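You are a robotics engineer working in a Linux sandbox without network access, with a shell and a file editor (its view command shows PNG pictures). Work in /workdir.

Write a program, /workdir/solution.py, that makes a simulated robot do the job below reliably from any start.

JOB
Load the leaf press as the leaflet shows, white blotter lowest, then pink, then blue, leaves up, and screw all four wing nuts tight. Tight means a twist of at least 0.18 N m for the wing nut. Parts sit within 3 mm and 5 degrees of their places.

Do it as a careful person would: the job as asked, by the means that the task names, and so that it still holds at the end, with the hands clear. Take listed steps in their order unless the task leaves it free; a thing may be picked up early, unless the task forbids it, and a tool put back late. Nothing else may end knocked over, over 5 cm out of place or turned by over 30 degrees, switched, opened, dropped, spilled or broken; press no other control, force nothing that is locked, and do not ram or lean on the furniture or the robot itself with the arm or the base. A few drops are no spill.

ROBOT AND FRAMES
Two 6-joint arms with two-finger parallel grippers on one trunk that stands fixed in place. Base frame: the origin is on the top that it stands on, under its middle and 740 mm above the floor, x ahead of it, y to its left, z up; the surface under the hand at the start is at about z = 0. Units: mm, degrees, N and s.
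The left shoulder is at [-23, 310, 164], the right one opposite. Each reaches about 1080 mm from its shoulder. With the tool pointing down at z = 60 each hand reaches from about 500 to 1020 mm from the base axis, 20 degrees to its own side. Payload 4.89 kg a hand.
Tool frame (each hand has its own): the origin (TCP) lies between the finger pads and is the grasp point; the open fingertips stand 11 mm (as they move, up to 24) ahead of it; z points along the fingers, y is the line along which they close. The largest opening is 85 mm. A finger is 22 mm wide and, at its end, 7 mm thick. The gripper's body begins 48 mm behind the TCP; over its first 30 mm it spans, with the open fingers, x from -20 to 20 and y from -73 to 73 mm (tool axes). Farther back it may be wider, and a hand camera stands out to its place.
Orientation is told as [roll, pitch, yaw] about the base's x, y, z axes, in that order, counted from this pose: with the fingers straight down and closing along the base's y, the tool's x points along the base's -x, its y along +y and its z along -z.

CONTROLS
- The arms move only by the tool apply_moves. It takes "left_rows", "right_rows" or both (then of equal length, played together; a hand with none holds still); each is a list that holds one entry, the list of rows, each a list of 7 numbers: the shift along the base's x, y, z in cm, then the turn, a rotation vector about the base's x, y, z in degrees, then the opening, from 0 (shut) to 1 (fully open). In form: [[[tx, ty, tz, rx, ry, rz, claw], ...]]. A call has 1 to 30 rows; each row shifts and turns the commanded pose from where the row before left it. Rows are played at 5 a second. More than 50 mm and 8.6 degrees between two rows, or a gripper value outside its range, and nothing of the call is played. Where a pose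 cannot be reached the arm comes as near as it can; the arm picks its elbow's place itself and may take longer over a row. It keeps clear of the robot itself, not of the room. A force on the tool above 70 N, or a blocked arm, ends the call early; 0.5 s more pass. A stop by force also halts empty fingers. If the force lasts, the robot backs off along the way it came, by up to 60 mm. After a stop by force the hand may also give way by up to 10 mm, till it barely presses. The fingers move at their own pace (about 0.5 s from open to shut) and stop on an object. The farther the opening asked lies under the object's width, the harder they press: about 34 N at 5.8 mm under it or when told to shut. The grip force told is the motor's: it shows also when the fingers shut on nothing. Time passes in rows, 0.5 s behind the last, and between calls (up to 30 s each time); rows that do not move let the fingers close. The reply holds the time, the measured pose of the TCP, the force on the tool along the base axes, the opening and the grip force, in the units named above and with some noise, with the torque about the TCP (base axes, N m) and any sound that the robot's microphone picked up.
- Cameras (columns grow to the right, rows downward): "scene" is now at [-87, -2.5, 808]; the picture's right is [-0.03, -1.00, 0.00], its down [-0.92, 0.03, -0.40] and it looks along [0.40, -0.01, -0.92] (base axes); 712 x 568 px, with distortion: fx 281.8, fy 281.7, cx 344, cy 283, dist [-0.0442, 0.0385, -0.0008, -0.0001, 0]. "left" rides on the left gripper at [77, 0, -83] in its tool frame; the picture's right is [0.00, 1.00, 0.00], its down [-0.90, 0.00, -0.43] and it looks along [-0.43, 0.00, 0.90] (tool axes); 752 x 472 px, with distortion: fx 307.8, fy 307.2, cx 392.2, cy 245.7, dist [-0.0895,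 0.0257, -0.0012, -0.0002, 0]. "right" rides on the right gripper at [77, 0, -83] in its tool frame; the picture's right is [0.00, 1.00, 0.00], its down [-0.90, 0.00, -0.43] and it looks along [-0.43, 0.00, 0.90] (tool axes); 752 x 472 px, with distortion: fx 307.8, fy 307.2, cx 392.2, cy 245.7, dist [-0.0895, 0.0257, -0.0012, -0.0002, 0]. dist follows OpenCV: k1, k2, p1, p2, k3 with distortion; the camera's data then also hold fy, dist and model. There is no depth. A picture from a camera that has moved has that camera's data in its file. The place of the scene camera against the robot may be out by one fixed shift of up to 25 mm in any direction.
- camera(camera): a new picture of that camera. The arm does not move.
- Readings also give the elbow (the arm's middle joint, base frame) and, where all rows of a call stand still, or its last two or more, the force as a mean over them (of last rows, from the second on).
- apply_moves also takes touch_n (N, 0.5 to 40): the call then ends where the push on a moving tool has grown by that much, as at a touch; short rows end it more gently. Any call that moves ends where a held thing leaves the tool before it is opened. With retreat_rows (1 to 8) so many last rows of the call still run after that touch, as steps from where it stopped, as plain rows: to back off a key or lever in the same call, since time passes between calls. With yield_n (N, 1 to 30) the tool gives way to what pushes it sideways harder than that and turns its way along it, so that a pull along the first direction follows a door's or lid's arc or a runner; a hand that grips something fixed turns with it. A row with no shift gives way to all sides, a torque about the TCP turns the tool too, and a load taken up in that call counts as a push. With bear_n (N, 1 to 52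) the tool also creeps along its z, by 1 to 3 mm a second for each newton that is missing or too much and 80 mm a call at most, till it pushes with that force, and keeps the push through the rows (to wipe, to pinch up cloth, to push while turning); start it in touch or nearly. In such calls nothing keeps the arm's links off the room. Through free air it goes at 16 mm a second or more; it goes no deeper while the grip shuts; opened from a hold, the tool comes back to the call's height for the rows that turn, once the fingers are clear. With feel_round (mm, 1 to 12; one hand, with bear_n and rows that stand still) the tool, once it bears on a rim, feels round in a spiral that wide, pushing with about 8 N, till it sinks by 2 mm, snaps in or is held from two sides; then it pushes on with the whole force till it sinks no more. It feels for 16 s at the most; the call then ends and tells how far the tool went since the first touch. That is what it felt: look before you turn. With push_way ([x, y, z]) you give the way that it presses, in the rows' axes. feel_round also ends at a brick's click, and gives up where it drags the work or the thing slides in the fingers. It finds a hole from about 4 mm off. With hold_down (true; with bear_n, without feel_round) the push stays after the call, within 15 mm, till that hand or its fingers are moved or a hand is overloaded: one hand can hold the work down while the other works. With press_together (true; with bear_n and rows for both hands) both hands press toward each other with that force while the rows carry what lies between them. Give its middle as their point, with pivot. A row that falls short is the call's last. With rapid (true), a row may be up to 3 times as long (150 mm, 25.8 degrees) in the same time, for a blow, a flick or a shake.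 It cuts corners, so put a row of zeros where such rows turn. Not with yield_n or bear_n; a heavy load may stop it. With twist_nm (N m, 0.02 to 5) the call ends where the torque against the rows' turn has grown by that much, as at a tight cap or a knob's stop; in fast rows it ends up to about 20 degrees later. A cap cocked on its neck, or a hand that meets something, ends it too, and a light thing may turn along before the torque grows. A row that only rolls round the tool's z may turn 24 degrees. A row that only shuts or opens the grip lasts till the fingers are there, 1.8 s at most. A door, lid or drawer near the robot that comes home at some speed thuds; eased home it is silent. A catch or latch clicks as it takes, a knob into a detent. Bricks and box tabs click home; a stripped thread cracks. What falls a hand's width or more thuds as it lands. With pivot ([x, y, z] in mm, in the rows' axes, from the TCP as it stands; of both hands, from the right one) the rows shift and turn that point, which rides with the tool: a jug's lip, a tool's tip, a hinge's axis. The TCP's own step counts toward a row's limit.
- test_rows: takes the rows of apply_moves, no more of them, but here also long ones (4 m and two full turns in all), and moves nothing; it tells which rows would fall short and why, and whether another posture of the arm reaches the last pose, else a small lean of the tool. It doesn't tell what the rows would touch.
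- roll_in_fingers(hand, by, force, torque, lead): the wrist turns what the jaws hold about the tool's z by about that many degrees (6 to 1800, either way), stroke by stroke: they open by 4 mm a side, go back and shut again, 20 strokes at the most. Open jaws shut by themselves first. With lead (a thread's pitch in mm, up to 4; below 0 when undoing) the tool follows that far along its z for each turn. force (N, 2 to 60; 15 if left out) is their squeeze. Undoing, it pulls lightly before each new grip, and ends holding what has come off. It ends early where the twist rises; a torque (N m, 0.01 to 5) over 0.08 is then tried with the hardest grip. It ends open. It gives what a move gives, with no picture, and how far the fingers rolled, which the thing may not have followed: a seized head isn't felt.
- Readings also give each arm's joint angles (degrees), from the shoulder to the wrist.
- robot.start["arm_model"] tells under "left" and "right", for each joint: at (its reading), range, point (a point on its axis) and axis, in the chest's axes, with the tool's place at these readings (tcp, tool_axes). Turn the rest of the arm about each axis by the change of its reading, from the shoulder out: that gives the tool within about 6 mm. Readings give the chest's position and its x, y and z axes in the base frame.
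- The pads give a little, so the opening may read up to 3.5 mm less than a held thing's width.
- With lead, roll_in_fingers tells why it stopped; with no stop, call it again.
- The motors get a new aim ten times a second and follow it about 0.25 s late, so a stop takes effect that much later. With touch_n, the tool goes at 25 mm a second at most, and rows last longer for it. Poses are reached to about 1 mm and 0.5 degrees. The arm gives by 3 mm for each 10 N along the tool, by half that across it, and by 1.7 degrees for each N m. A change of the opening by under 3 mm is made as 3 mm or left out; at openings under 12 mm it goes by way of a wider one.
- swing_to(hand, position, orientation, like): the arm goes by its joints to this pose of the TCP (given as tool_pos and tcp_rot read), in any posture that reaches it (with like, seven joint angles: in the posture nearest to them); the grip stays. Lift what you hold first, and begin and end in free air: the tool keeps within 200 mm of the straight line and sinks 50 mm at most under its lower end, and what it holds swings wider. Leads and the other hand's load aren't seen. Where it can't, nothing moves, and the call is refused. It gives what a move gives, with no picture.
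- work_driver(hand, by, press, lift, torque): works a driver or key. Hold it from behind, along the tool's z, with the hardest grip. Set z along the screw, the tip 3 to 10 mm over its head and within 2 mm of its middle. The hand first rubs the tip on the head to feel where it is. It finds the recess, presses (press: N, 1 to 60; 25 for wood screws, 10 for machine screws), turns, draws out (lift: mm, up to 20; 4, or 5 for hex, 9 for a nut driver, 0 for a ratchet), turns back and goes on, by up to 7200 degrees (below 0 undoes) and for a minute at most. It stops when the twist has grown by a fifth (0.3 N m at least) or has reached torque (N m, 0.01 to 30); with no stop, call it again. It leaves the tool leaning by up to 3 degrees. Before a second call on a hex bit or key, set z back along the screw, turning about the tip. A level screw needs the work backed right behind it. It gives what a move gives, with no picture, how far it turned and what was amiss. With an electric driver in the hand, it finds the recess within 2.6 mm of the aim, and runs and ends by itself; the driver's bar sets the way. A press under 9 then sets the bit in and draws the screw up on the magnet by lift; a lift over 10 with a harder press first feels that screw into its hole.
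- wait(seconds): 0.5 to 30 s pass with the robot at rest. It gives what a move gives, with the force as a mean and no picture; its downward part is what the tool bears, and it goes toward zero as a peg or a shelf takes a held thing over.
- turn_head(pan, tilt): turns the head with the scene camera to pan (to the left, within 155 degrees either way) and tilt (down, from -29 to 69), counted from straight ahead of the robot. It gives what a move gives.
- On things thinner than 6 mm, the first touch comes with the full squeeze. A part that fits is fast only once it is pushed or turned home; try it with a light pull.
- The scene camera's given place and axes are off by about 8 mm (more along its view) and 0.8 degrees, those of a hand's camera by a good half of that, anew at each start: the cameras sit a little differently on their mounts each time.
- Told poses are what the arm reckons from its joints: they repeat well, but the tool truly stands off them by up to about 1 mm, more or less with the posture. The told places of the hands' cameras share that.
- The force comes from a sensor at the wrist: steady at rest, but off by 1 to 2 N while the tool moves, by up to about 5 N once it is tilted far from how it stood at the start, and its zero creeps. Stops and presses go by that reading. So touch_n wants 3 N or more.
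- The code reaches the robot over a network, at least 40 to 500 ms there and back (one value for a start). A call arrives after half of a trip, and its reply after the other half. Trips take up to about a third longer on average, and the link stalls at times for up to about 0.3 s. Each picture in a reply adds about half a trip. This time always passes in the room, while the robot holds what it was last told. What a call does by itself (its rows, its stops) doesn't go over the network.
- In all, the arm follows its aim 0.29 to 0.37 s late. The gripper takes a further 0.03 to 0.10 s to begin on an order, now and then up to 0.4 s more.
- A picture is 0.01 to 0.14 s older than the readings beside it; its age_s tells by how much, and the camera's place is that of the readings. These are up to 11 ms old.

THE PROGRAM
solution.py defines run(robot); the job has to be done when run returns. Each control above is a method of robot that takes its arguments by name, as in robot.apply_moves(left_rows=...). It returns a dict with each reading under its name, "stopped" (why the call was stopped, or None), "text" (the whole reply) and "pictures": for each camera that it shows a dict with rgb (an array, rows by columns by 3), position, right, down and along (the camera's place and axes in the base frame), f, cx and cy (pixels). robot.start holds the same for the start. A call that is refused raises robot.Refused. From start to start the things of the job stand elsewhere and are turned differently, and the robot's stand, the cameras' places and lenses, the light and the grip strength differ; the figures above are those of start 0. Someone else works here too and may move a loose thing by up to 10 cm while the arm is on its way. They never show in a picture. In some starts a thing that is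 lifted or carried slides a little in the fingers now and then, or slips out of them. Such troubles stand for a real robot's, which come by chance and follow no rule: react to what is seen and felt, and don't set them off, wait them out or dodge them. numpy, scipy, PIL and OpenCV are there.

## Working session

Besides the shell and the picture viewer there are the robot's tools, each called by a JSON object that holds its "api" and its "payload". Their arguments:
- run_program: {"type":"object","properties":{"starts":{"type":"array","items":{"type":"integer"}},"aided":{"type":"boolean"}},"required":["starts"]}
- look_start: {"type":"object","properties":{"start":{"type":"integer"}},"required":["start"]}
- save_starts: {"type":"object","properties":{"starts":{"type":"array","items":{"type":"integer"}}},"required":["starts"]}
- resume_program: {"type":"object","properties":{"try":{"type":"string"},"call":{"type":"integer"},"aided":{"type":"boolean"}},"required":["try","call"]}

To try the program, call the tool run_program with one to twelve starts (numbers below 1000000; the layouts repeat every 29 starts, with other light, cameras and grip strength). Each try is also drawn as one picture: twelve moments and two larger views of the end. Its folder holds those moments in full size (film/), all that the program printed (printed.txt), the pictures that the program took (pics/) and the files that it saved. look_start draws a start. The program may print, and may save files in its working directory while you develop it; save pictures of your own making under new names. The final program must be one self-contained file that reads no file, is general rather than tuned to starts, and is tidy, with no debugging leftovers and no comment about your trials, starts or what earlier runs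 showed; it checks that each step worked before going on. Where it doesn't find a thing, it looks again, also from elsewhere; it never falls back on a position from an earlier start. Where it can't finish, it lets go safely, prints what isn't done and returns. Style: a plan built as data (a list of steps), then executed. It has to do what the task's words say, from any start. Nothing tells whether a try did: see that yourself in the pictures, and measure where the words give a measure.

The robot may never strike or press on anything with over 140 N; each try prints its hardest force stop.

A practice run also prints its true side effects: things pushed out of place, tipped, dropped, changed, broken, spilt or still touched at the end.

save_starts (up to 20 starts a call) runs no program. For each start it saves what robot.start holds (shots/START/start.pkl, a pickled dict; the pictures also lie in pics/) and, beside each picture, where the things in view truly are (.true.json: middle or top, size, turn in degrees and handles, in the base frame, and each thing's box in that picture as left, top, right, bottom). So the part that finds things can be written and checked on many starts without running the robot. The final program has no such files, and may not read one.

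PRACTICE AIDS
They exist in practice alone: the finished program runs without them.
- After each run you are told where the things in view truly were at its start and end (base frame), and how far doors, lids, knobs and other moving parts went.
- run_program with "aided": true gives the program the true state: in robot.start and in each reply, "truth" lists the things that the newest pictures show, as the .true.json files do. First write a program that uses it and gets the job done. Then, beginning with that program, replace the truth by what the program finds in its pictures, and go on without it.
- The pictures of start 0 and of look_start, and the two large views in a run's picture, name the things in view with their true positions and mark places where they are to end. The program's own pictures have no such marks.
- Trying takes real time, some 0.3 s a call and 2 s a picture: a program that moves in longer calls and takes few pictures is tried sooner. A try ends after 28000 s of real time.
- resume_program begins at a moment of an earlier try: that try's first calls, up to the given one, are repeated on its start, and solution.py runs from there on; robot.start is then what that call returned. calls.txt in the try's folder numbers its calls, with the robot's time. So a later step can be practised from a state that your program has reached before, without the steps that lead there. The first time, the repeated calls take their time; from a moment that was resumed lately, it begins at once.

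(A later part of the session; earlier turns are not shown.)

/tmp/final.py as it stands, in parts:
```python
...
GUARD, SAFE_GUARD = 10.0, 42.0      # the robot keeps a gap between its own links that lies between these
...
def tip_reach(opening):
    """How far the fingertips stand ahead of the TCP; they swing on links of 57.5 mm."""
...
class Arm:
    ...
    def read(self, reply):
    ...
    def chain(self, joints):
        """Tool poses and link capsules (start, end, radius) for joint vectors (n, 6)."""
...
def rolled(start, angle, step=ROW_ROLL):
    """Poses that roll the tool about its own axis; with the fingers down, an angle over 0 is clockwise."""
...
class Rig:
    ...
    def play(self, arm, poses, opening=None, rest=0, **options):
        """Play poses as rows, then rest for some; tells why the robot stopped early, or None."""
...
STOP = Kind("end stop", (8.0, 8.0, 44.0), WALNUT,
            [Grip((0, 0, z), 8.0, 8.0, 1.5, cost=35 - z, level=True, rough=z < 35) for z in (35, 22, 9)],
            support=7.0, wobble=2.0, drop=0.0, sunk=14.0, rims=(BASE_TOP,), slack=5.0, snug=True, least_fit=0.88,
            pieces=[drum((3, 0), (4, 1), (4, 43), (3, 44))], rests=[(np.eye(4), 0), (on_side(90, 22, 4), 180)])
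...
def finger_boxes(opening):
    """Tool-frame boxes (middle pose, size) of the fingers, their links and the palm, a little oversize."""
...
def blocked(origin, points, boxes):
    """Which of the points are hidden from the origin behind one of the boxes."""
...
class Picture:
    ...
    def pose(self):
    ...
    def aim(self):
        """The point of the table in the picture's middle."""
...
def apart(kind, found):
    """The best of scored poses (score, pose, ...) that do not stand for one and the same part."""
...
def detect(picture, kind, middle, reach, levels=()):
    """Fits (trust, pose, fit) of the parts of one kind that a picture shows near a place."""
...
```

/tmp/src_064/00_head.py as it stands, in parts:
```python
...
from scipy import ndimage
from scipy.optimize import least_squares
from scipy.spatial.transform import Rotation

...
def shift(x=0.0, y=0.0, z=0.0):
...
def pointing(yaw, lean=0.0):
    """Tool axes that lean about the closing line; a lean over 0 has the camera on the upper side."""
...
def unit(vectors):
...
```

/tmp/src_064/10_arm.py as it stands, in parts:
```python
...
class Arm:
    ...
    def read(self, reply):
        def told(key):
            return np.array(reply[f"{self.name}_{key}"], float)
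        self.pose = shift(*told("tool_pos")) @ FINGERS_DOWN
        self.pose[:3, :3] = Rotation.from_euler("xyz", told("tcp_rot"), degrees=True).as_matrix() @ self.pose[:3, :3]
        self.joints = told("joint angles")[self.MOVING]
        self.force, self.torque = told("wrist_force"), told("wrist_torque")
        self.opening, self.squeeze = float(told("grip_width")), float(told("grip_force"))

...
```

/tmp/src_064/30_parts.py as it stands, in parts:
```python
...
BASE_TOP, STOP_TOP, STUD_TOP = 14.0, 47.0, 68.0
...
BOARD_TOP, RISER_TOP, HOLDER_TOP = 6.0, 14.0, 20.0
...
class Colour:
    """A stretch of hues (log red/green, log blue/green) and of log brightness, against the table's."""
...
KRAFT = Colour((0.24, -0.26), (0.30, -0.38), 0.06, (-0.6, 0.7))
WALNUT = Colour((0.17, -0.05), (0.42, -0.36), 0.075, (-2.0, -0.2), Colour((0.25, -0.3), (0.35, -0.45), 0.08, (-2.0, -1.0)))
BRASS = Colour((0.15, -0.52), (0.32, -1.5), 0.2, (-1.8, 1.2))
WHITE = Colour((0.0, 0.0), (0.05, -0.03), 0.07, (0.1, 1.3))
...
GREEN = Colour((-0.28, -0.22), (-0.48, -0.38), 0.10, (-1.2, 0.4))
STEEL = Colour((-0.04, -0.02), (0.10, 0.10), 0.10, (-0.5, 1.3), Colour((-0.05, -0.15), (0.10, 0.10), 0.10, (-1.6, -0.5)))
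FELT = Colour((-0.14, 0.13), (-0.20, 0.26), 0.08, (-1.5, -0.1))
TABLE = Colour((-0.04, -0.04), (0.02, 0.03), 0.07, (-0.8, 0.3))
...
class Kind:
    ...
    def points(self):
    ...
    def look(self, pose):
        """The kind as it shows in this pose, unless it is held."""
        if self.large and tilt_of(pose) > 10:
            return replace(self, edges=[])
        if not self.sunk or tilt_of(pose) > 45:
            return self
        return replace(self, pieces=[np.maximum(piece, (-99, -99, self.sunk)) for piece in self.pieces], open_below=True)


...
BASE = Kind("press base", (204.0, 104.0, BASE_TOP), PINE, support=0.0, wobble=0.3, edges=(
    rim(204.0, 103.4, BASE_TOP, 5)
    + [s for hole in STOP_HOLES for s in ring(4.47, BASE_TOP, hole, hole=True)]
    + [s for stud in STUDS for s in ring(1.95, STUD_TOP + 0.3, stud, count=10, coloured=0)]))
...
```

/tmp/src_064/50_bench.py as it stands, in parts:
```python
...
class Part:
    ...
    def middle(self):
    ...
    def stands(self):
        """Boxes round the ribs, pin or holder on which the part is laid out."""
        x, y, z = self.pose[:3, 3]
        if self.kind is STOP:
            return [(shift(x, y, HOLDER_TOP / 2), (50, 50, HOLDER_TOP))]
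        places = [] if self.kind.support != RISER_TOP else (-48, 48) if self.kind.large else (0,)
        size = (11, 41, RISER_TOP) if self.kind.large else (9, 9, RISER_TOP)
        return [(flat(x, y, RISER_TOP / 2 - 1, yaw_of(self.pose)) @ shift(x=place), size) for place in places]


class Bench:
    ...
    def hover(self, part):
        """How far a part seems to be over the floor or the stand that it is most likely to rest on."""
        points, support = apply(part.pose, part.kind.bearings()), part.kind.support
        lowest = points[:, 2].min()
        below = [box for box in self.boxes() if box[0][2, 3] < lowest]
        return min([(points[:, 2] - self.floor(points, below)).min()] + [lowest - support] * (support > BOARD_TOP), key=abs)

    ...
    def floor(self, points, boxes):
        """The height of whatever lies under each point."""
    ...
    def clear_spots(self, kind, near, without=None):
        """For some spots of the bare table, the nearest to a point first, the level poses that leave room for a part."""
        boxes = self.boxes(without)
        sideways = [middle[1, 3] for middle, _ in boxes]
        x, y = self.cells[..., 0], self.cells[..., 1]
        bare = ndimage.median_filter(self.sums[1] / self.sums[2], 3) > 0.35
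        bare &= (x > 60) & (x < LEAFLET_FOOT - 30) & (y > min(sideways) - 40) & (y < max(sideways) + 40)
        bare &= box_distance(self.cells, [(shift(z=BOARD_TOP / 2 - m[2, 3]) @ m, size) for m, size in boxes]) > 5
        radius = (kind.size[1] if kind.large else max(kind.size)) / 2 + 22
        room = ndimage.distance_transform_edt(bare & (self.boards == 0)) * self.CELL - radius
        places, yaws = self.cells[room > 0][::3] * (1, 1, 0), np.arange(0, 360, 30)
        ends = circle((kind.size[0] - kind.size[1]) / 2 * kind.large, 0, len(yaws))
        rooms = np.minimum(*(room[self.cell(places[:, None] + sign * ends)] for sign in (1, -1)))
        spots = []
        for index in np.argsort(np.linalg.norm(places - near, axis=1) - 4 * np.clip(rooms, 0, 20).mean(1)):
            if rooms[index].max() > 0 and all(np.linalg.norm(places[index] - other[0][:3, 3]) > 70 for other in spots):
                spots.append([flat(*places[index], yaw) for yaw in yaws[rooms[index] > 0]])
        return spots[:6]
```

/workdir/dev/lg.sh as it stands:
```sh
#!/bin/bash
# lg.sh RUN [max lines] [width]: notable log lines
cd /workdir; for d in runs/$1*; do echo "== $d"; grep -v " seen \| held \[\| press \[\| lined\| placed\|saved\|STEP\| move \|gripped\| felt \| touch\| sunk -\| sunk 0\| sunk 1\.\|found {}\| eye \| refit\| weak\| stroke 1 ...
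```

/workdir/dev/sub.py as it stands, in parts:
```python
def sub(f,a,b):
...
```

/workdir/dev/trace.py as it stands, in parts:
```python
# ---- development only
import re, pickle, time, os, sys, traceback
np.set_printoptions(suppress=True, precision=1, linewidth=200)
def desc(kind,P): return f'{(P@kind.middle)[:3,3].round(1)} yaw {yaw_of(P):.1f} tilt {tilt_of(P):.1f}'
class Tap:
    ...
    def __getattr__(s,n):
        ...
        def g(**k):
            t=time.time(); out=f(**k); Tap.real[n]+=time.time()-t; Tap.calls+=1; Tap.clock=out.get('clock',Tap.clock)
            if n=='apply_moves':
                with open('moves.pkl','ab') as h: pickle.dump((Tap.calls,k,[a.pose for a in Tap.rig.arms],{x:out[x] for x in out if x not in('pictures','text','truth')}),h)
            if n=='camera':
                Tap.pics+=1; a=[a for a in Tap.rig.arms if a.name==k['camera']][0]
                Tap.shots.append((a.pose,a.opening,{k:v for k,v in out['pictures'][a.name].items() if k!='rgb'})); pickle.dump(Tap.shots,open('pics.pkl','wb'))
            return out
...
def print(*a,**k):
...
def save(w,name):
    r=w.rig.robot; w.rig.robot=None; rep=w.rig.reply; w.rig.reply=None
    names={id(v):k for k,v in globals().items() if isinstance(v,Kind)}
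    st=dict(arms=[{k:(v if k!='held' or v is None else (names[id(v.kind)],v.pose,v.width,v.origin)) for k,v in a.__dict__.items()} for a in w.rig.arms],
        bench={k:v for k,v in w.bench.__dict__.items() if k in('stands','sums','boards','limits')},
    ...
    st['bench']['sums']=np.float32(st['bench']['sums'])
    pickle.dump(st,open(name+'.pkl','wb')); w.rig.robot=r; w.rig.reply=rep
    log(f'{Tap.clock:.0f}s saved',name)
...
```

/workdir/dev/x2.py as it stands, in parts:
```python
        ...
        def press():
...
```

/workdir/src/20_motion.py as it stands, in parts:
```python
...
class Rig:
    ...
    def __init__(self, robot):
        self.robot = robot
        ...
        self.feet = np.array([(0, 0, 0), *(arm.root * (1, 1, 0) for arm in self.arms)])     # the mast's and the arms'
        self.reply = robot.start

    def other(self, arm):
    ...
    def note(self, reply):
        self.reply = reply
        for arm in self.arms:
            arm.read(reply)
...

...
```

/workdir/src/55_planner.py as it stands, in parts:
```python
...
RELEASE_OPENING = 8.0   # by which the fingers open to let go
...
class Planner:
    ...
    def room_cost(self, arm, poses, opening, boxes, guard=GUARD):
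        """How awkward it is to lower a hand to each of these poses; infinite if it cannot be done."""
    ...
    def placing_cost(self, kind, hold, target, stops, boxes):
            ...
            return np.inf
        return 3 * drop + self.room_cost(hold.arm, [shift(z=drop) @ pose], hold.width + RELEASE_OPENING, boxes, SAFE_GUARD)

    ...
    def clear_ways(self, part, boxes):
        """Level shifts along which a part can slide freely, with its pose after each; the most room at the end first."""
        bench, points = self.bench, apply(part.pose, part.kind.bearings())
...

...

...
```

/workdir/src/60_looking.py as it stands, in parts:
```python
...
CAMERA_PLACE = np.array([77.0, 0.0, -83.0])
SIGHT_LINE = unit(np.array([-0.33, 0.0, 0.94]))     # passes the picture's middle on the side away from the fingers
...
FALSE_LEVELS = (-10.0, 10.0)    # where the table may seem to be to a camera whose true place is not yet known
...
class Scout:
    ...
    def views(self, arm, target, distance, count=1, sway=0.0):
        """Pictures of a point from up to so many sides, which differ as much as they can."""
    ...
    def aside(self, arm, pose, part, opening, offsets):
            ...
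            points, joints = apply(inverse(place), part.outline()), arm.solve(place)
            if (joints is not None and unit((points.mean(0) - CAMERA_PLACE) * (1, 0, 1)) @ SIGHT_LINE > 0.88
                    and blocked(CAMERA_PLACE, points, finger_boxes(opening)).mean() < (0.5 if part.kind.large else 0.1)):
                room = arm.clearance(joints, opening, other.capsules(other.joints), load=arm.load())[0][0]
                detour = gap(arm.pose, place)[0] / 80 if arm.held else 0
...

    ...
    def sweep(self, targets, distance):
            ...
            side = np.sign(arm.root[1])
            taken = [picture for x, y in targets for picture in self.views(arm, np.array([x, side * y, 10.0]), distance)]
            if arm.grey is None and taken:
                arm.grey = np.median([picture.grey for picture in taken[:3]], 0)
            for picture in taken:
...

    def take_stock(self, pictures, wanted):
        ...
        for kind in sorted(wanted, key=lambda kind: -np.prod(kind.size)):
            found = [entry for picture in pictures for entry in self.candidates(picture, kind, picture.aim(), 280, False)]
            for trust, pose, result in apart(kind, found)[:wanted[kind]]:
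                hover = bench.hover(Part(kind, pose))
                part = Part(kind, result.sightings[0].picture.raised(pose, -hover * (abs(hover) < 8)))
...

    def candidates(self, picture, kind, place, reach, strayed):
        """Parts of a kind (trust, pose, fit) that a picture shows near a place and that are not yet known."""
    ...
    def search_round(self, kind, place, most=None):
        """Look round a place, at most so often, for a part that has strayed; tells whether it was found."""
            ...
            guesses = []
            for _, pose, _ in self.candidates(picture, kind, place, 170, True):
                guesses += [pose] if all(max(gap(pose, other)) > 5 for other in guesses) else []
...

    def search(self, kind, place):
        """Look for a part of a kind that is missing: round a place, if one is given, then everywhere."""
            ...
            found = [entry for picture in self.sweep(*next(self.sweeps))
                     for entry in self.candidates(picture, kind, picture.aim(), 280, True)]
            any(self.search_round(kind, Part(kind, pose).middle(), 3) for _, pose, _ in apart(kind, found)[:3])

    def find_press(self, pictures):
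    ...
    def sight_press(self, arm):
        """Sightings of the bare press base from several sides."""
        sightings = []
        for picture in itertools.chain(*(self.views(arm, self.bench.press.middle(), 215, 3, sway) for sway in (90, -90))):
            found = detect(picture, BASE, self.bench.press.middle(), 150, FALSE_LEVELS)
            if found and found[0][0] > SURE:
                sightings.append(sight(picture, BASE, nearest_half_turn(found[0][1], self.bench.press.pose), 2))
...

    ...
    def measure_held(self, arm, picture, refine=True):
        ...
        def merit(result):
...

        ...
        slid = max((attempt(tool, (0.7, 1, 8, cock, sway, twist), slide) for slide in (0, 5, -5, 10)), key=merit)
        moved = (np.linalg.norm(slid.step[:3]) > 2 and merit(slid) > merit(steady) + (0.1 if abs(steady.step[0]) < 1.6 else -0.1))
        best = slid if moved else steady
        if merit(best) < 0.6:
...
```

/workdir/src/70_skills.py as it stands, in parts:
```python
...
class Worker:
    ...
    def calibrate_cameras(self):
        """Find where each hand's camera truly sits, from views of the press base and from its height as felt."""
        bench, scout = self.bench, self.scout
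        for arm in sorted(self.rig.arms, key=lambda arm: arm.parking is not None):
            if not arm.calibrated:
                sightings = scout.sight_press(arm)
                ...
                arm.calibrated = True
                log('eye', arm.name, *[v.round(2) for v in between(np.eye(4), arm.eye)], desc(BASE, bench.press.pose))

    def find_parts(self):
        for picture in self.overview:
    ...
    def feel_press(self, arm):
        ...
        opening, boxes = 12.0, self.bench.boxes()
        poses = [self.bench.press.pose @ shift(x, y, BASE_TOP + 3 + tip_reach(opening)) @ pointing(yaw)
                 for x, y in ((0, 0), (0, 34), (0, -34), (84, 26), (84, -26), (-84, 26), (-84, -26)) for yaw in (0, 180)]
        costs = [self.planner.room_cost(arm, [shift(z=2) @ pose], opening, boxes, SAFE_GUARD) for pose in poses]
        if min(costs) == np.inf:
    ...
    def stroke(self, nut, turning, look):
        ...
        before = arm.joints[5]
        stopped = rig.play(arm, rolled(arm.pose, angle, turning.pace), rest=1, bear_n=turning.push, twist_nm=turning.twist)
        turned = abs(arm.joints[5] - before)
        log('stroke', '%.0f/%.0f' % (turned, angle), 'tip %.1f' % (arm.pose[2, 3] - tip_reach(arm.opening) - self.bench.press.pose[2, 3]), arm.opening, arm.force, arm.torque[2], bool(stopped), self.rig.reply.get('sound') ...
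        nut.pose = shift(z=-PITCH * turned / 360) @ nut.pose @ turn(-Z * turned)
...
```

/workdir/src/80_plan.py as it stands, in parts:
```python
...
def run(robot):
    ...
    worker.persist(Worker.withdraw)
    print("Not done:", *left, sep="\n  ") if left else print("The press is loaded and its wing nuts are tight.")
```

View /tmp/v.png

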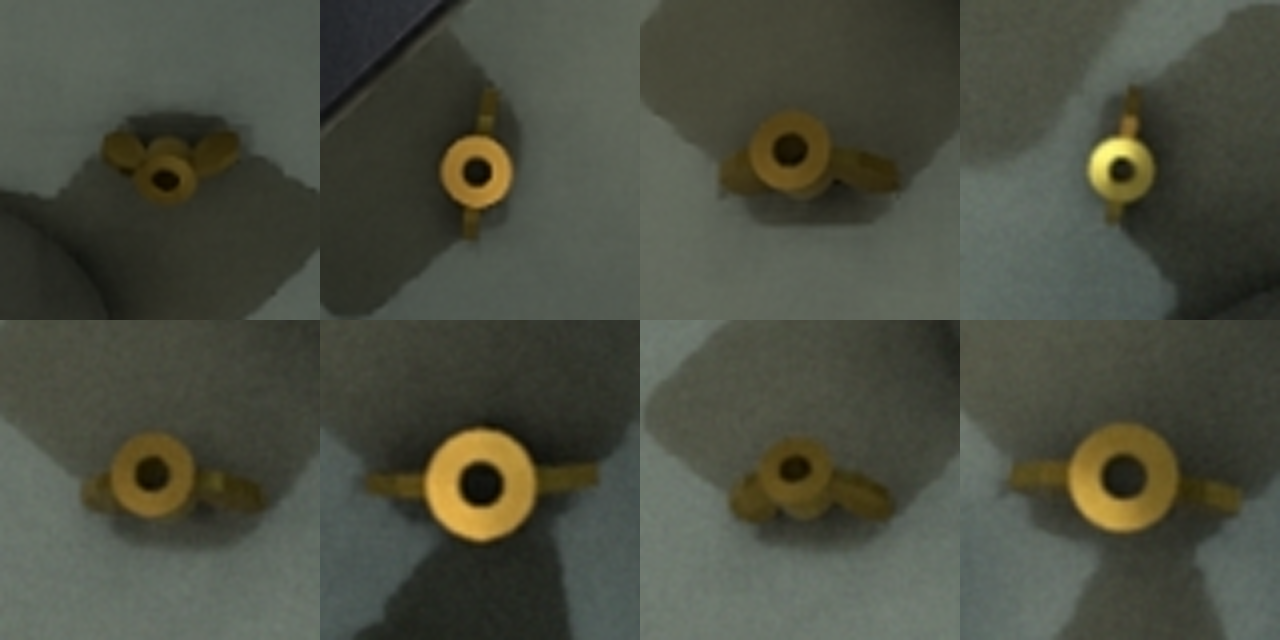

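```bash
cd /workdir && cat > /tmp/ed.py <<'EOF'
from sub import *
sub('src/00_head.py','from scipy.optimize import least_squares\n','')
sub('src/30_parts.py','''WALNUT = Colour((0.17, -0.05), (0.42, -0.36), 0.075, (-2.0, -0.2), Colour((0.25, -0.3), (0.35, -0.45), 0.08, (-2.0, -1.0)))''',
'''WALNUT = Colour((0.17, -0.05), (0.42, -0.36), 0.075, (-2.0, -0.2),
                shaded=Colour((0.25, -0.3), (0.35, -0.45), 0.08, (-2.0, -1.0)))''')
sub('src/30_parts.py','''STEEL = Colour((-0.04, -0.02), (0.10, 0.10), 0.10, (-0.5, 1.3), Colour((-0.05, -0.15), (0.10, 0.10), 0.10, (-1.6, -0.5)))''',
'''STEEL = Colour((-0.04, -0.02), (0.10, 0.10), 0.10, (-0.5, 1.3),
               shaded=Colour((-0.05, -0.15), (0.10, 0.10), 0.10, (-1.6, -0.5)))''')
sub('src/30_parts.py','''        return replace(self, pieces=[np.maximum(piece, (-99, -99, self.sunk)) for piece in self.pieces], open_below=True)''',
'''        above = [np.maximum(piece, (-np.inf, -np.inf, self.sunk)) for piece in self.pieces]
        return replace(self, pieces=above, open_below=True)''')
sub('src/50_bench.py','''        return min([(points[:, 2] - self.floor(points, below)).min()] + [lowest - support] * (support > BOARD_TOP), key=abs)''',
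'''        over_floor = (points[:, 2] - self.floor(points, below)).min()
        return min(over_floor, lowest - support, key=abs) if support > BOARD_TOP else over_floor''')
sub('src/50_bench.py','''"""For some spots of the bare table, the nearest to a point first, the level poses that leave room for a part."""''',
'''"""For some bare spots of the table, the nearest to a point first, the level poses with room for a part."""''')
sub('src/55_planner.py','''        return 3 * drop + self.room_cost(hold.arm, [shift(z=drop) @ pose], hold.width + RELEASE_OPENING, boxes, SAFE_GUARD)''',
'''        opening = hold.width + RELEASE_OPENING
        return 3 * drop + self.room_cost(hold.arm, [shift(z=drop) @ pose], opening, boxes, SAFE_GUARD)''')
sub('src/55_planner.py','''"""Level shifts along which a part can slide freely, with its pose after each; the most room at the end first."""''',
'''"""Level shifts along which a part can slide freely, with its pose after each; the roomiest end first."""''')
sub('src/60_looking.py','''            if (joints is not None and unit((points.mean(0) - CAMERA_PLACE) * (1, 0, 1)) @ SIGHT_LINE > 0.88
                    and blocked(CAMERA_PLACE, points, finger_boxes(opening)).mean() < (0.5 if part.kind.large else 0.1)):
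''','''            in_view = unit((points.mean(0) - CAMERA_PLACE) * (1, 0, 1)) @ SIGHT_LINE > 0.88
            hidden = blocked(CAMERA_PLACE, points, finger_boxes(opening)).mean()
            if joints is not None and in_view and hidden < (0.5 if part.kind.large else 0.1):
''')
sub('src/60_looking.py','''            taken = [picture for x, y in targets for picture in self.views(arm, np.array([x, side * y, 10.0]), distance)]
''','''            taken = [picture for x, y in targets
                     for picture in self.views(arm, np.array([x, side * y, 10.0]), distance)]
''')
sub('src/60_looking.py','''            found = [entry for picture in pictures for entry in self.candidates(picture, kind, picture.aim(), 280, False)]
''','''            found = [entry for picture in pictures
                     for entry in self.candidates(picture, kind, picture.aim(), 280, strayed=False)]
''')
sub('src/60_looking.py','''picture.aim(), 280, True)]''','''picture.aim(), 280, strayed=True)]''')
sub('src/60_looking.py','''kind, place, 170, True):''','''kind, place, 170, strayed=True):''')
sub('src/60_looking.py','''        sightings = []
        for picture in itertools.chain(*(self.views(arm, self.bench.press.middle(), 215, 3, sway) for sway in (90, -90))):
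            found = detect(picture, BASE, self.bench.press.middle(), 150, FALSE_LEVELS)
''','''        sightings, middle = [], self.bench.press.middle()
        for picture in itertools.chain(*(self.views(arm, middle, 215, 3, sway) for sway in (90, -90))):
            found = detect(picture, BASE, middle, 150, FALSE_LEVELS)
''')
sub('src/60_looking.py','''        moved = (np.linalg.norm(slid.step[:3]) > 2 and merit(slid) > merit(steady) + (0.1 if abs(steady.step[0]) < 1.6 else -0.1))
''','''        lead = 0.1 if abs(steady.step[0]) < 1.6 else -0.1
        moved = np.linalg.norm(slid.step[:3]) > 2 and merit(slid) > merit(steady) + lead
''')
sub('src/70_skills.py','''        poses = [self.bench.press.pose @ shift(x, y, BASE_TOP + 3 + tip_reach(opening)) @ pointing(yaw)
                 for x, y in ((0, 0), (0, 34), (0, -34), (84, 26), (84, -26), (-84, 26), (-84, -26)) for yaw in (0, 180)]
''','''        places = (0, 0), (0, 34), (0, -34), (84, 26), (84, -26), (-84, 26), (-84, -26)
        poses = [self.bench.press.pose @ shift(x, y, BASE_TOP + 3 + tip_reach(opening)) @ pointing(yaw)
                 for x, y in places for yaw in (0, 180)]
''')
sub('src/70_skills.py','''        stopped = rig.play(arm, rolled(arm.pose, angle, turning.pace), rest=1, bear_n=turning.push, twist_nm=turning.twist)
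''','''        stopped = rig.play(arm, rolled(arm.pose, angle, turning.pace), rest=1,
                           bear_n=turning.push, twist_nm=turning.twist)
''')
sub('src/80_plan.py','''    print("Not done:", *left, sep="\\n  ") if left else print("The press is loaded and its wing nuts are tight.")''',
'''    if left:
        print("Not done:", *left, sep="\\n  ")
    else:
        print("The press is loaded and its wing nuts are tight.")''')
sub('src/60_looking.py','''            any(self.search_round(kind, Part(kind, pose).middle(), 3) for _, pose, _ in apart(kind, found)[:3])
''','''            for _, pose, _ in apart(kind, found)[:3]:
                if self.search_round(kind, Part(kind, pose).middle(), 3):
                    break
''')
EOF
dev/py /tmp/ed.py; sed -i 's/^import re, pickle, time, os, sys, traceback/import re, pickle, time, os, sys, traceback\nfrom scipy.optimize import least_squares/' dev/trace.py; python3 dev/final.py /tmp/final.py; cat > /tmp/unused.py <<'EOF'
import ast,re,collections
t=open('/tmp/final.py').read(); tree=ast.parse(t)
words=collections.Counter(re.findall(r'[A-Za-z_]\w*',t))
print('once:',[w for w,c in words.items() if c==1 and re.search(r'(def|class) '+w+r'\b|^'+w+r'\b.*=|self\.'+w+r' =|import.*\b'+w+r'\b',t,re.M)])
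for f in ast.walk(tree):
    if isinstance(f,ast.FunctionDef):
        st=collections.Counter(); ld=set()
        for n in ast.walk(f):
            if isinstance(n,ast.Name): (ld.add(n.id) if isinstance(n.ctx,ast.Load) else st.update([n.id]))
            if isinstance(n,ast.arg): st.update([n.arg])
        u=[k for k in st if k not in ld and k not in('_','self')]
        if u: print(f.name,u)
attrs=collections.Counter(n.attr for n in ast.walk(tree) if isinstance(n,ast.Attribute) and isinstance(n.ctx,ast.Load))
print('attrs never read',{n.attr for n in ast.walk(tree) if isinstance(n,ast.Attribute) and isinstance(n.ctx,ast.Store) and n.attr not in attrs})
print('fields never read',{n.target.id for n in ast.walk(tree) if isinstance(n,ast.AnnAssign) and n.target.id not in attrs})
EOF
python3 /tmp/unused.py
```

```text
2414 lines
once: ['numpy', '__post_init__', '__str__', '__call__']
stands ['z']
calibrate_cameras ['bench']
attrs never read {'torque', 'reply'}
fields never read set()
```

```bash
cd /workdir && cat > /tmp/ed.py <<'EOF'
from sub import *
sub('src/50_bench.py','''        x, y, z = self.pose[:3, 3]
        if self.kind is STOP:''','''        x, y = self.pose[:2, 3]
        if self.kind is STOP:''')
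sub('src/70_skills.py','''        bench, scout = self.bench, self.scout
        for arm in sorted(self.rig.arms, key=lambda arm: arm.parking is not None):
            if not arm.calibrated:''','''        scout = self.scout
        for arm in sorted(self.rig.arms, key=lambda arm: arm.parking is not None):
            if not arm.calibrated:''')
sub('src/70_skills.py','desc(BASE, bench.press.pose))\n\n    def find_parts','desc(BASE, self.bench.press.pose))\n\n    def find_parts')
sub('src/10_arm.py','''        self.force, self.torque = told("wrist_force"), told("wrist_torque")
''','''        self.force = told("wrist_force")
''')
sub('src/20_motion.py','''        self.reply = robot.start
''','')
sub('src/20_motion.py','''        self.reply = reply
''','')
sub('src/70_skills.py',"arm.torque[2], bool(stopped), self.rig.reply.get('sound') or '')","Tap.last[arm.name + '_wrist_torque'][2], bool(stopped), Tap.last.get('sound') or '')")
sub('dev/trace.py',"Tap.calls+=1; Tap.clock","Tap.calls+=1; Tap.last=out; Tap.clock")
sub('dev/trace.py',"; rep=w.rig.reply; w.rig.reply=None","")
sub('dev/trace.py',"; w.rig.reply=rep","")
EOF
dev/py /tmp/ed.py; python3 dev/final.py /tmp/final.py; python3 /tmp/unused.py; sed -n '/^class Rig/,/def play/p' src/20_motion.py; dev/build.sh dev/trace.py dev/r1.py
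```

```text
2412 lines
once: ['numpy', '__post_init__', '__str__', '__call__']
attrs never read set()
fields never read set()
class Rig:
    """The robot: moves its arms along clear ways and takes its pictures."""

    def __init__(self, robot):
        self.robot = robot
        self.arms = [Arm(name, robot.start) for name in ("left", "right")]
        self.feet = np.array([(0, 0, 0), *(arm.root * (1, 1, 0) for arm in self.arms)])     # the mast's and the arms'

    def other(self, arm):
        return self.arms[arm is self.arms[0]]

    def note(self, reply):
        for arm in self.arms:
            arm.read(reply)
        return reply["stopped"]

    def play(self, arm, poses, opening=None, rest=0, **options):
```

{"api": "run_program", "payload": {"starts": [43,48]}}

```text
start 43: the program ran to its end; ended at 2090 s after 1308 calls; force stops 0; side effects: none; picture: runs/070_start43/film.png
truly, at the start (base frame, mm): leaf press base middle [325.0, 258.0, 34.0], turned -150.0 degrees; end stop middle [309.0, 474.0, 29.0], turned -86.0 degrees; ivy blotter middle [427.0, 480.0, 16.0], turned 4.0 degrees; drying card middle [425.0, -158.0, 16.0], turned 0.0 degrees; fern blotter middle [414.0, 656.0, 16.0], turned 4.0 degrees; drying card middle [425.0, 18.0, 16.0], turned 0.0 degrees; willow blotter middle [420.0, 568.0, 16.0], turned 4.0 degrees; drying card middle [425.0, -70.0, 16.0], turned 0.0 degrees; pressing plate middle [276.0, 600.0, 19.0], turned -86.0 degrees; clamp batten middle [107.0, 50.0, 6.0], turned -46.0 degrees; clamp batten middle [93.0, -95.0, 6.0], turned 14.0 degrees; wide washer middle [204.0, 658.0, 15.0], turned -86.0 degrees; wide washer middle [207.0, 608.0, 15.0], turned -86.0 degrees; wide washer middle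 [211.0, 558.0, 15.0], turned -86.0 degrees; wide washer middle [214.0, 509.0, 15.0], turned -86.0 degrees; wing nut middle [312.0, -126.0, 13.0], turned 64.0 degrees
truly, at the end (base frame, mm): leaf press base middle [322.0, 255.0, 34.0], turned -151.0 degrees; end stop middle [246.0, 214.0, 25.0], turned -57.0 degrees; ivy blotter middle [322.0, 255.0, 15.0], turned 29.0 degrees; drying card middle [322.0, 254.0, 33.0], turned 29.0 degrees; fern blotter middle [322.0, 254.0, 22.0], turned 29.0 degrees; drying card middle [322.0, 254.0, 19.0], turned 29.0 degrees; willow blotter middle [322.0, 255.0, 29.0], turned 29.0 degrees; drying card middle [321.0, 255.0, 26.0], turned 29.0 degrees; pressing plate middle [322.0, 255.0, 39.0], turned -151.0 degrees; clamp batten middle [365.0, 278.0, 49.0], turned -61.0 degrees; clamp batten middle [278.0, 231.0, 49.0], turned 119.0 degrees; wide washer middle [381.0, 250.0, 56.0], turned -143.0 degrees; wide washer middle [294.0, 202.0, 56.0], turned 5.0 degrees; wide washer middle [350.0, 307.0, 56.0], turned 154.0 degrees; wing nut middle [294.0, 202.0, 66.0], turned 4.0 degrees; wing nut middle [381.0, 250.0, 66.0], turned -5.0 degrees
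ALL DONE

start 48: the program ran to its end; ended at 2414 s after 1407 calls; force stops 0; side effects: none; picture: runs/070_start48/film.png
truly, at the start (base frame, mm): leaf press base middle [275.0, 272.0, 34.0], turned -101.0 degrees; end stop middle [296.0, 466.0, 29.0], turned -93.0 degrees; end stop middle [250.0, 444.0, 29.0], turned -93.0 degrees; ivy blotter middle [414.0, 457.0, 16.0], turned -3.0 degrees; drying card middle [425.0, -158.0, 16.0], turned 0.0 degrees; fern blotter middle [424.0, 632.0, 16.0], turned -3.0 degrees; drying card middle [425.0, 18.0, 16.0], turned 0.0 degrees; willow blotter middle [419.0, 544.0, 16.0], turned -3.0 degrees; drying card middle [425.0, -70.0, 16.0], turned 0.0 degrees; pressing plate middle [280.0, 595.0, 19.0], turned -93.0 degrees; clamp batten middle [121.0, -44.0, 6.0], turned 74.0 degrees; clamp batten middle [138.0, -196.0, 6.0], turned 136.0 degrees; wing nut middle [60.0, -98.0, 7.0], turned 85.0 degrees; wing nut middle [299.0, 52.0, 13.0], turned -68.0 degrees; wing nut middle [186.0, 46.0, 7.0], turned -94.0 degrees; wing nut middle [228.0, -200.0, 13.0], turned -69.0 degrees
truly, at the end (base frame, mm): leaf press base middle [277.0, 277.0, 34.0], turned -102.0 degrees; end stop middle [258.0, 193.0, 25.0], turned -17.0 degrees; end stop middle [295.0, 361.0, 25.0], turned -23.0 degrees; ivy blotter middle [277.0, 277.0, 15.0], turned 78.0 degrees; drying card middle [277.0, 278.0, 33.0], turned 78.0 degrees; fern blotter middle [277.0, 277.0, 22.0], turned 78.0 degrees; drying card middle [277.0, 277.0, 19.0], turned -102.0 degrees; willow blotter middle [277.0, 278.0, 29.0], turned 78.0 degrees; drying card middle [277.0, 278.0, 26.0], turned 77.0 degrees; pressing plate middle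 [276.0, 278.0, 39.0], turned -102.0 degrees; clamp batten middle [288.0, 327.0, 49.0], turned 167.0 degrees; clamp batten middle [266.0, 229.0, 50.0], turned -12.0 degrees; wide washer middle [233.0, 235.0, 56.0], turned 77.0 degrees; wide washer middle [298.0, 222.0, 56.0], turned -15.0 degrees; wide washer middle [255.0, 333.0, 56.0], turned -162.0 degrees; wing nut middle [320.0, 319.0, 66.0], turned 46.0 degrees
ALL DONE
```

```bash
cd /workdir; dev/lg.sh 070 110 170 | grep -v "0.7 None\|/84 "
```

```text
== runs/070_start43
547 p120 held MOVED [-2.8 0.4 -0.1 -0.1 -1. 1.2] 0.22 [0.1 0.1 3.5 0.1 1.5 4.7] 0.74
572 p124 sunk 4.3 drop 0.0
689 p132 stroke 32/180 tip 70.4 3.2 [-0.1 0.1 1.3] -0.1 True 
699 p134 reconsider
856 p147 stroke 30/180 tip 70.0 3.2 [-0.1 -0.3 1.5] -0.14 True 
875 p150 held MOVED [-1.9 -0.2 -0.1 -0.1 -0.3 -3.4] 0.67 [-0.8 -0.2 2.3 0.1 1. 1.2] 0.87
1008 p160 stroke 28/180 tip 69.4 3.2 [0.7 -0.3 1.] -0.08 True 
1161 p173 stroke 31/180 tip 70.2 3.2 [-0.2 1. 0.4] -0.12 True 
1308 p186 real {'test_rows': 25, 'apply_moves': 1149, 'camera': 157} 1457
1304 p186 2079s saved s30
== runs/070_start48
115 p26 sunk 11.0 drop 0.0
126 p28 sunk 11.5 drop 0.0
138 p30 sunk 10.0 drop 0.0
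579 p125 reconsider
610 p130 reconsider
766 p143 stroke 42/180 tip 69.9 3.2 [-0.7 -0.2 0.4] -0.13 True 
798 p148 reconsider
948 p161 stroke 25/180 tip 70.3 3.2 [0.3 -0.1 1.4] -0.13 True 
1103 p174 stroke 44/180 tip 69.6 3.2 [0.2 0.3 1.2] -0.14 True 
1126 p177 held MOVED [-2.1 0.6 -0.1 -0.1 -2.4 -10.7] 0.56 [0. 0.3 1.4 0.1 -0.7 1.] 0.58 [1.1 0.4 -0.8 -0.2 -5.7 -9.] 0.8515130453723456
1266 p187 stroke 34/180 tip 70.0 3.2 [-0.6 0.1 1.] -0.13 True 
1407 p199 real {'test_rows': 33, 'apply_moves': 1303, 'camera': 168} 1652
1403 p199 2403s saved s30
```

```bash
cd /workdir && awk '$1>=85 && $1<=185' runs/070_start48/log.txt | grep -v "refit\|stopped:" | cut -c1-150; for d in runs/070*; do grep "/84 " $d/log.txt | cut -c1-90; done; grep " eye \|felt" runs/070_start48/log.txt
```

```text
88 p22 touch [-0.2 -0.1 5.] [-0.7 0.5 1.1]
88 p22 felt 13.703674030421737 [-0.7 0.5 1.1] 12.3
89 p22 eye left [0. -5.2 6.5] [0.2 -0.9 0.] [274.9 271.9 6.7] yaw 78.5 tilt 0.0
90 p22 179s saved s2
90 p22 STEP 2 find parts
90 p22 found {}
91 p22 210s saved s3
91 p22 STEP 3 place: end stop at (86.0, 0.0), 3 mm up
91 p22 move [249.9 443.3 28.] yaw -0.2 tilt 0.1 left -10 False 0 0
97 p23 seen 1 [249.1 443.3 27.9] yaw 0.6 tilt 0.7 q 1.00 s 1.00 c 0.97
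100 p24 seen 2 [249.6 443.6 29.] yaw 2.7 tilt 2.6 q 0.85 s 1.00 c 0.97
103 p24 gripped 8.0 27.6 [-0.2 -0.4 0.5] [-0.2 0.5 0.2] False
108 p25 press [275. 272.1 6.8] yaw 78.5 tilt 0.0 q 0.87 s 0.64 c 0.86
108 p25 held [-0.6 -0. 0. -0.1 1.4 -0.] 0.85 [0.4 -0. 0.2 0.1 1.6 -0.1] 0.84
111 p26 held [-0.3 -0.2 -0. -0. 0.5 -0.] 0.87 [-0.2 -0.2 0.6 0. 0.9 -0.] 0.89
111 p26 press [274.7 272. 6.6] yaw 78.6 tilt 0.0 q 0.85 s 0.64 c 0.79
111 p26 lined [0.1 -0.1 -0.1] [0.1 -0.2 -0.]
113 p26 touch [0.6 0.3 3.5] [0. 0.3 0.7]
114 p26 touch [0. 0. 3.5] [0. 0.1 1.2]
115 p26 touch [0.1 0. 3.5] [0.1 0.2 0.9]
115 p26 sunk 11.0 drop 0.0
119 p27 press [274.7 272. 6.8] yaw 78.5 tilt 0.0 q 0.87 s 0.67 c 0.84
119 p27 held [-0.5 -0.4 0. -0.1 1.2 -0.] 0.80 [0.4 -0.4 0.1 0. 1.3 0.] 0.80
122 p28 held [-0.6 -0.6 -0. -0.1 1.1 0.] 0.99 [-0.1 -0.6 0.7 0.1 1.3 -0.1] 0.94
122 p28 press [274.4 272. 6.5] yaw 78.5 tilt 0.1 q 0.85 s 0.67 c 0.81
122 p28 lined [-0. 0.1 0.3] [-0.1 -0.2 0.]
124 p28 touch [0.3 0.2 4.] [-0.1 -0.1 0.5]
125 p28 touch [0. 0. 4.] [0. 0. 0.6]
126 p28 touch [0.1 0.1 4.] [-0.2 0.2 0.8]
126 p28 sunk 11.5 drop 0.0
130 p29 press [274.6 272. 6.7] yaw 78.5 tilt 0.0 q 0.83 s 0.67 c 0.86
130 p29 held [-0.4 -0.5 -0. -0. 1.4 -0.] 0.75 [-0.5 -0.4 2.8 0. -0.7 -0.] 0.78
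133 p30 held [-0.1 -0.5 -0. 0. 0.5 -0.] 0.90 [-0.1 -0.5 0.5 -0. 1.3 0.] 0.94
133 p30 press [274.4 271.9 6.6] yaw 78.5 tilt 0.0 q 0.83 s 0.67 c 0.81
134 p30 lined [-0. 0. 0.1] [0. 0.3 0.1]
136 p30 touch [0.6 -0.3 2.7] [0.3 -0.7 0.2]
137 p30 touch [0. -0.1 2.6] [0. -0.2 0.3]
138 p30 touch [-0.1 0. 2.5] [-0.3 -0.2 0.5]
138 p30 sunk 10.0 drop 0.0
142 p31 press [274.7 271.9 6.9] yaw 78.5 tilt 0.0 q 0.84 s 0.65 c 0.83
142 p31 held [0.3 -0.3 0. -0. 1.7 -0.] 0.96 [-0. -0.3 -0.3 0. 1.5 -0.] 0.97
145 p32 held [-0.6 0.3 -0. -0. -0.5 -0.] 0.99 [-0.3 0.3 1.2 0. 0.5 -0.] 0.99
145 p32 press [274.7 271.9 6.7] yaw 78.5 tilt 0.0 q 0.85 s 0.65 c 0.84
147 p32 lined [-0.1 0.4 -0.5] [0. -0.4 0.]
149 p32 touch [-0.1 -0.4 2.5] [0. -0.7 0.3]
151 p32 touch [0. 0.4 3.] [0.5 0.6 0.8]
151 p32 sunk -0.0 drop 0.0
155 p33 placed [85.6 0.6 23.2] yaw -0.0 tilt 0.3 q 1.00 s 1.00 c 0.91
156 p33 309s saved s4
156 p33 STEP 4 place: end stop at (-86.0, 0.0), 3 mm up
156 p33 move [295.5 465.3 29.] yaw -0.2 tilt 0.1 left 0 False 0 0
161 p34 seen 1 [295.3 464.9 28.] yaw -1.0 tilt 0.9 q 1.00 s 1.00 c 0.97
164 p35 seen 2 [295.1 465.7 29.3] yaw 0.3 tilt 0.5 q 0.95 s 1.00 c 0.97
167 p35 gripped 8.0 26.1 [0.2 0. -0.1] [0.1 -0.5 0.5] False
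171 p36 press [274.5 272.3 6.9] yaw 78.6 tilt 0.0 q 0.92 s 0.55 c 0.98
171 p36 held [0.1 0.6 -0. 0. -0.3 -0.] 0.80 [-0.1 0.6 -0. -0. -0.3 0.] 0.80
174 p37 held [0.6 0.4 -0. -0.1 -0.2 -0.] 0.88 [-0.2 0.4 -0.5 0.1 -0.4 0.] 0.88
174 p37 press [274.6 272.4 7.2] yaw 78.6 tilt 0.0 q 0.94 s 0.54 c 0.77
175 p37 lined [0.4 -0.4 0.2] [-0.2 -0.5 0.2]
178 p37 touch [0.6 -0.3 3.] [0.2 0. 1.3]
178 p37 sunk 0.0 drop 0.0
182 p38 placed [-85.6 -0.2 22.8] yaw 0.1 tilt 0.3 q 1.00 s 1.00 c 0.95
183 p38 351s saved s5
183 p38 STEP 5 place: white blotter at (0.0, 0.0), 14 mm up
183 p38 move [413. 456. 16.4] yaw -3.3 tilt 0.9 left 0 False 0 0
1172 p174 stroke 61/84 tip 67.0 3.2 [0.4 0. 1.1] 0.17 True 
1181 p175 stroke 5/84 tip 66.5 3.5 [0.5 -0.1 0.7] 0.27 True 
1192 p176 stroke 52/84 tip 66.9 3.2 [0.4 -0.5 1.4] 0.26 True 
1202 p177 stroke 5/84 tip 66.9 3.2 [0.5 0.5 1.] 0.22 True 
1215 p178 stroke 83/84 tip 66.7 3.8 [1.5 -4.9 28.7] 0.35 False 
1225 p179 stroke 14/84 tip 66.9 3.2 [0.2 0.4 1.5] 0.12 True 
1236 p180 stroke 72/84 tip 66.6 3.8 [1. -0.5 1.2] 0.29 True 
1246 p181 stroke 3/84 tip 66.8 3.2 [0.3 0.6 1.] 0.21 True 
1259 p182 stroke 26/84 tip 66.4 3.5 [0.3 -0.2 1.] 0.29 True 
1270 p183 stroke 34/84 tip 66.4 3.2 [0.5 -0.3 1.] 0.22 True 
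1279 p184 stroke 4/84 tip 67.0 3.2 [-0.5 0. 1.2] 0.09 True 
1290 p185 stroke 7/84 tip 66.8 3.2 [0. -0.4 1.6] 0.26 True 
1302 p186 stroke 15/84 tip 66.6 3.2 [0.4 0.7 1.2] 0.04 True 
1280 p188 stroke 46/84 tip 67.1 3.2 [-0.7 0.4 1.5] -0.18 True 
1289 p189 stroke 5/84 tip 66.8 3.2 [0.3 -1.3 0.8] 0.08 True 
1300 p190 stroke 55/84 tip 67.5 3.2 [0.1 -0.5 2.2] 0.0 True 
1310 p191 stroke 4/84 tip 67.0 2.9 [0.2 -0.3 1.8] -0.03 True 
1323 p192 stroke 65/84 tip 66.9 2.9 [-0.5 -0.5 1.6] -0.04 True 
1333 p193 stroke 4/84 tip 66.9 3.2 [0.8 0.2 2.3] -0.16 True 
1347 p194 stroke 59/84 tip 67.3 3.2 [0. 0.3 0.9] -0.34 True 
1356 p195 stroke 4/84 tip 67.6 3.2 [0.4 -1.2 1.1] -0.18 True 
1367 p196 stroke 29/84 tip 66.9 3.2 [-0.3 -0.4 1.8] 0.0 True 
1378 p197 stroke 20/84 tip 67.1 3.2 [0.5 -0.5 1.7] 0.0 True 
1389 p198 stroke 7/84 tip 66.8 3.2 [0.3 0.7 2.4] 0.04 True 
1401 p199 stroke 24/84 tip 67.2 3.2 [0.4 -0.4 1.8] -0.02 True 
61 p16 felt 13.503674030421735 [0. 0. 1.5] 12.3
62 p16 eye right [-2.2 -2.7 -5.6] [-0.1 -0.1 -0.] [275. 272. 6.5] yaw 78.4 tilt 0.0
88 p22 felt 13.703674030421737 [-0.7 0.5 1.1] 12.3
89 p22 eye left [0. -5.2 6.5] [0.2 -0.9 0.] [274.9 271.9 6.7] yaw 78.5 tilt 0.0
```

{"api": "run_program", "payload": {"starts": [32,35]}}

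```text
start 32: the program ran to its end; ended at 2166 s after 1323 calls; force stops 0; side effects: none; picture: runs/071_start32/film.png
truly, at the start (base frame, mm): leaf press base middle [346.0, 243.0, 34.0], turned 87.0 degrees; end stop middle [293.0, 476.0, 29.0], turned -86.0 degrees; end stop middle [251.0, 449.0, 29.0], turned -86.0 degrees; ivy blotter middle [411.0, 482.0, 16.0], turned 4.0 degrees; drying card middle [435.0, -154.0, 16.0], turned 0.0 degrees; fern blotter middle [400.0, 658.0, 16.0], turned 4.0 degrees; drying card middle [434.0, 22.0, 16.0], turned 0.0 degrees; willow blotter middle [405.0, 570.0, 16.0], turned 4.0 degrees; drying card middle [434.0, -66.0, 16.0], turned 0.0 degrees; pressing plate middle [261.0, 602.0, 19.0], turned -86.0 degrees; clamp batten middle [268.0, 12.0, 12.0], turned 175.0 degrees; clamp batten middle [124.0, -56.0, 6.0], turned -83.0 degrees; wide washer middle [189.0, 660.0, 15.0], turned -86.0 degrees; wide washer middle [192.0, 611.0, 15.0], turned -86.0 degrees; wide washer middle [196.0, 561.0, 15.0], turned -86.0 degrees; wide washer middle [199.0, 511.0, 15.0], turned -86.0 degrees
truly, at the end (base frame, mm): leaf press base middle [344.0, 247.0, 34.0], turned 84.0 degrees; end stop middle [335.0, 161.0, 25.0], turned 8.0 degrees; end stop middle [353.0, 332.0, 25.0], turned 3.0 degrees; drying card middle [344.0, 246.0, 33.0], turned 84.0 degrees; fern blotter middle [344.0, 246.0, 22.0], turned 84.0 degrees; drying card middle [344.0, 247.0, 19.0], turned 84.0 degrees; willow blotter middle [345.0, 246.0, 29.0], turned 84.0 degrees; drying card middle [345.0, 246.0, 26.0], turned 84.0 degrees; pressing plate middle [344.0, 247.0, 39.0], turned -96.0 degrees; clamp batten middle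 [349.0, 296.0, 49.0], turned 174.0 degrees; clamp batten middle [340.0, 198.0, 50.0], turned -6.0 degrees; wide washer middle [306.0, 201.0, 56.0], turned -45.0 degrees; wide washer middle [382.0, 292.0, 56.0], turned 92.0 degrees; wide washer middle [372.0, 194.0, 56.0], turned 89.0 degrees; wide washer middle [316.0, 299.0, 56.0], turned 121.0 degrees; wing nut middle [306.0, 200.0, 66.0], turned 40.0 degrees
ALL DONE

start 35: the program ran to its end; ended at 2355 s after 1499 calls; force stops 0; side effects: none; picture: runs/071_start35/film.png
truly, at the start (base frame, mm): leaf press base middle [368.0, 274.0, 34.0], turned 114.0 degrees; end stop middle [302.0, 460.0, 29.0], turned -92.0 degrees; end stop middle [257.0, 438.0, 29.0], turned -92.0 degrees; ivy blotter middle [419.0, 455.0, 16.0], turned -2.0 degrees; drying card middle [425.0, -158.0, 16.0], turned 0.0 degrees; fern blotter middle [424.0, 631.0, 16.0], turned -2.0 degrees; drying card middle [425.0, 18.0, 16.0], turned 0.0 degrees; willow blotter middle [422.0, 543.0, 16.0], turned -2.0 degrees; drying card middle [425.0, -70.0, 16.0], turned 0.0 degrees; pressing plate middle [281.0, 589.0, 19.0], turned -92.0 degrees; clamp batten middle [91.0, -83.0, 6.0], turned -159.0 degrees; clamp batten middle [144.0, -179.0, 6.0], turned 75.0 degrees; wide washer middle [215.0, 654.0, 15.0], turned -92.0 degrees; wide washer middle [213.0, 604.0, 15.0], turned -92.0 degrees; wide washer middle [212.0, 554.0, 15.0], turned -92.0 degrees; wide washer middle [211.0, 504.0, 15.0], turned -92.0 degrees
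truly, at the end (base frame, mm): leaf press base middle [385.0, 267.0, 34.0], turned 116.0 degrees; end stop middle [423.0, 189.0, 25.0], turned 26.0 degrees; end stop middle [348.0, 345.0, 25.0], turned 24.0 degrees; ivy blotter middle [385.0, 268.0, 15.0], turned 116.0 degrees; drying card middle [385.0, 267.0, 33.0], turned 116.0 degrees; fern blotter middle [385.0, 268.0, 22.0], turned 116.0 degrees; drying card middle [385.0, 267.0, 19.0], turned 116.0 degrees; willow blotter middle [385.0, 267.0, 29.0], turned 115.0 degrees; drying card middle [384.0, 268.0, 26.0], turned 116.0 degrees; pressing plate middle [385.0, 267.0, 39.0], turned -64.0 degrees; clamp batten middle [363.0, 312.0, 49.0], turned -155.0 degrees; clamp batten middle [406.0, 222.0, 49.0], turned -154.0 degrees; wide washer middle [377.0, 208.0, 56.0], turned 145.0 degrees; wide washer middle [393.0, 326.0, 56.0], turned 144.0 degrees; wide washer middle [436.0, 237.0, 56.0], turned 143.0 degrees; wide washer middle [334.0, 298.0, 56.0], turned 122.0 degrees
ALL DONE
```

```bash
cd /workdir; dev/lg.sh 071 110 170 | grep -v "0.7 None\|/84 "
```

```text
== runs/071_start32
685 p130 stroke 58/180 tip 69.3 3.2 [-0.8 0. 1.2] -0.17 True 
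827 p142 stroke 166/180 tip 69.9 3.2 [0.4 0.3 0.6] -0.12 True 
836 p144 reconsider
852 p146 stopped: stopped in row 2 (left hand): the held thing left the tool; the commanded pose is now the measured one 27.2 0.0
856 p146 TROUBLE the fingers did not close on the wing nut
885 p152 held MOVED [-2.8 -0.3 -0.1 -0. -0.7 -2.5] 0.49 [-0.4 -0.3 2.7 0. -2.3 2.1] 0.73
1023 p162 stroke 26/180 tip 70.4 3.2 [0.6 0.8 1.9] -0.14 True 
1032 p164 reconsider
1048 p167 held MOVED [-4.3 -0.5 -0.1 0.1 -0.1 -1.7] 0.57 [0.3 0.2 2.5 0.1 -0.1 3.2] 0.66
1193 p177 stroke 75/180 tip 69.9 3.2 [0.3 0.9 0.6] -0.15 True 
1323 p188 real {'test_rows': 25, 'apply_moves': 1153, 'camera': 142} 1456
1319 p188 2156s saved s30
== runs/071_start35
284 p62 TROUBLE the blue blotter is not where it was
291 p64 candidate blue blotter 1.0 [422.3 542.4 16.] yaw -1.5 tilt 0.1
392 p88 TROUBLE the clamp batten is not where it was
399 p90 candidate clamp batten 0.9 [8.1 -81. 5.6] yaw 20.6 tilt 1.7
463 p101 sunk 24.9 drop 0.0
475 p103 sunk 24.9 drop 0.0
486 p105 sunk 24.9 drop 0.0
495 p107 sunk 24.8 drop 0.0
504 p109 sunk 24.5 drop 0.0
514 p111 sunk 24.8 drop 0.0
523 p113 sunk 24.8 drop 0.0
533 p115 sunk 24.8 drop 0.0
542 p117 sunk 24.9 drop 0.0
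549 p119 held MOVED [-0.2 0.2 -0. -0. -0.4 -0.] 0.43 [0. -0.4 7.5 -0. 1.4 0.5] 0.57
555 p120 sunk 18.3 drop 0.0
559 p121 held MOVED [0.6 -0.1 0. -0. 1. -0.5] 0.49 [0.5 0. -7. 0. -0.4 -0.5] 0.59 [-7.5 0.1 5.2 0. -2.2 0.3] 0.8252590528043692
566 p122 sunk 22.8 drop 0.0
850 p163 stroke 46/180 tip 69.7 3.1 [-0.5 -0.1 1.] -0.16 True 
1006 p176 stroke 17/180 tip 70.0 3.1 [-0.6 0.2 1.4] -0.12 True 
1040 p181 reconsider
1191 p194 stroke 31/180 tip 69.9 3.1 [-0.4 0.1 1.2] -0.13 True 
1338 p207 stroke 26/180 tip 70.2 3.1 [-0.7 -0.3 1.2] -0.1 True 
1499 p220 real {'test_rows': 29, 'apply_moves': 1154, 'camera': 167} 1509
1496 p220 2349s saved s30
```

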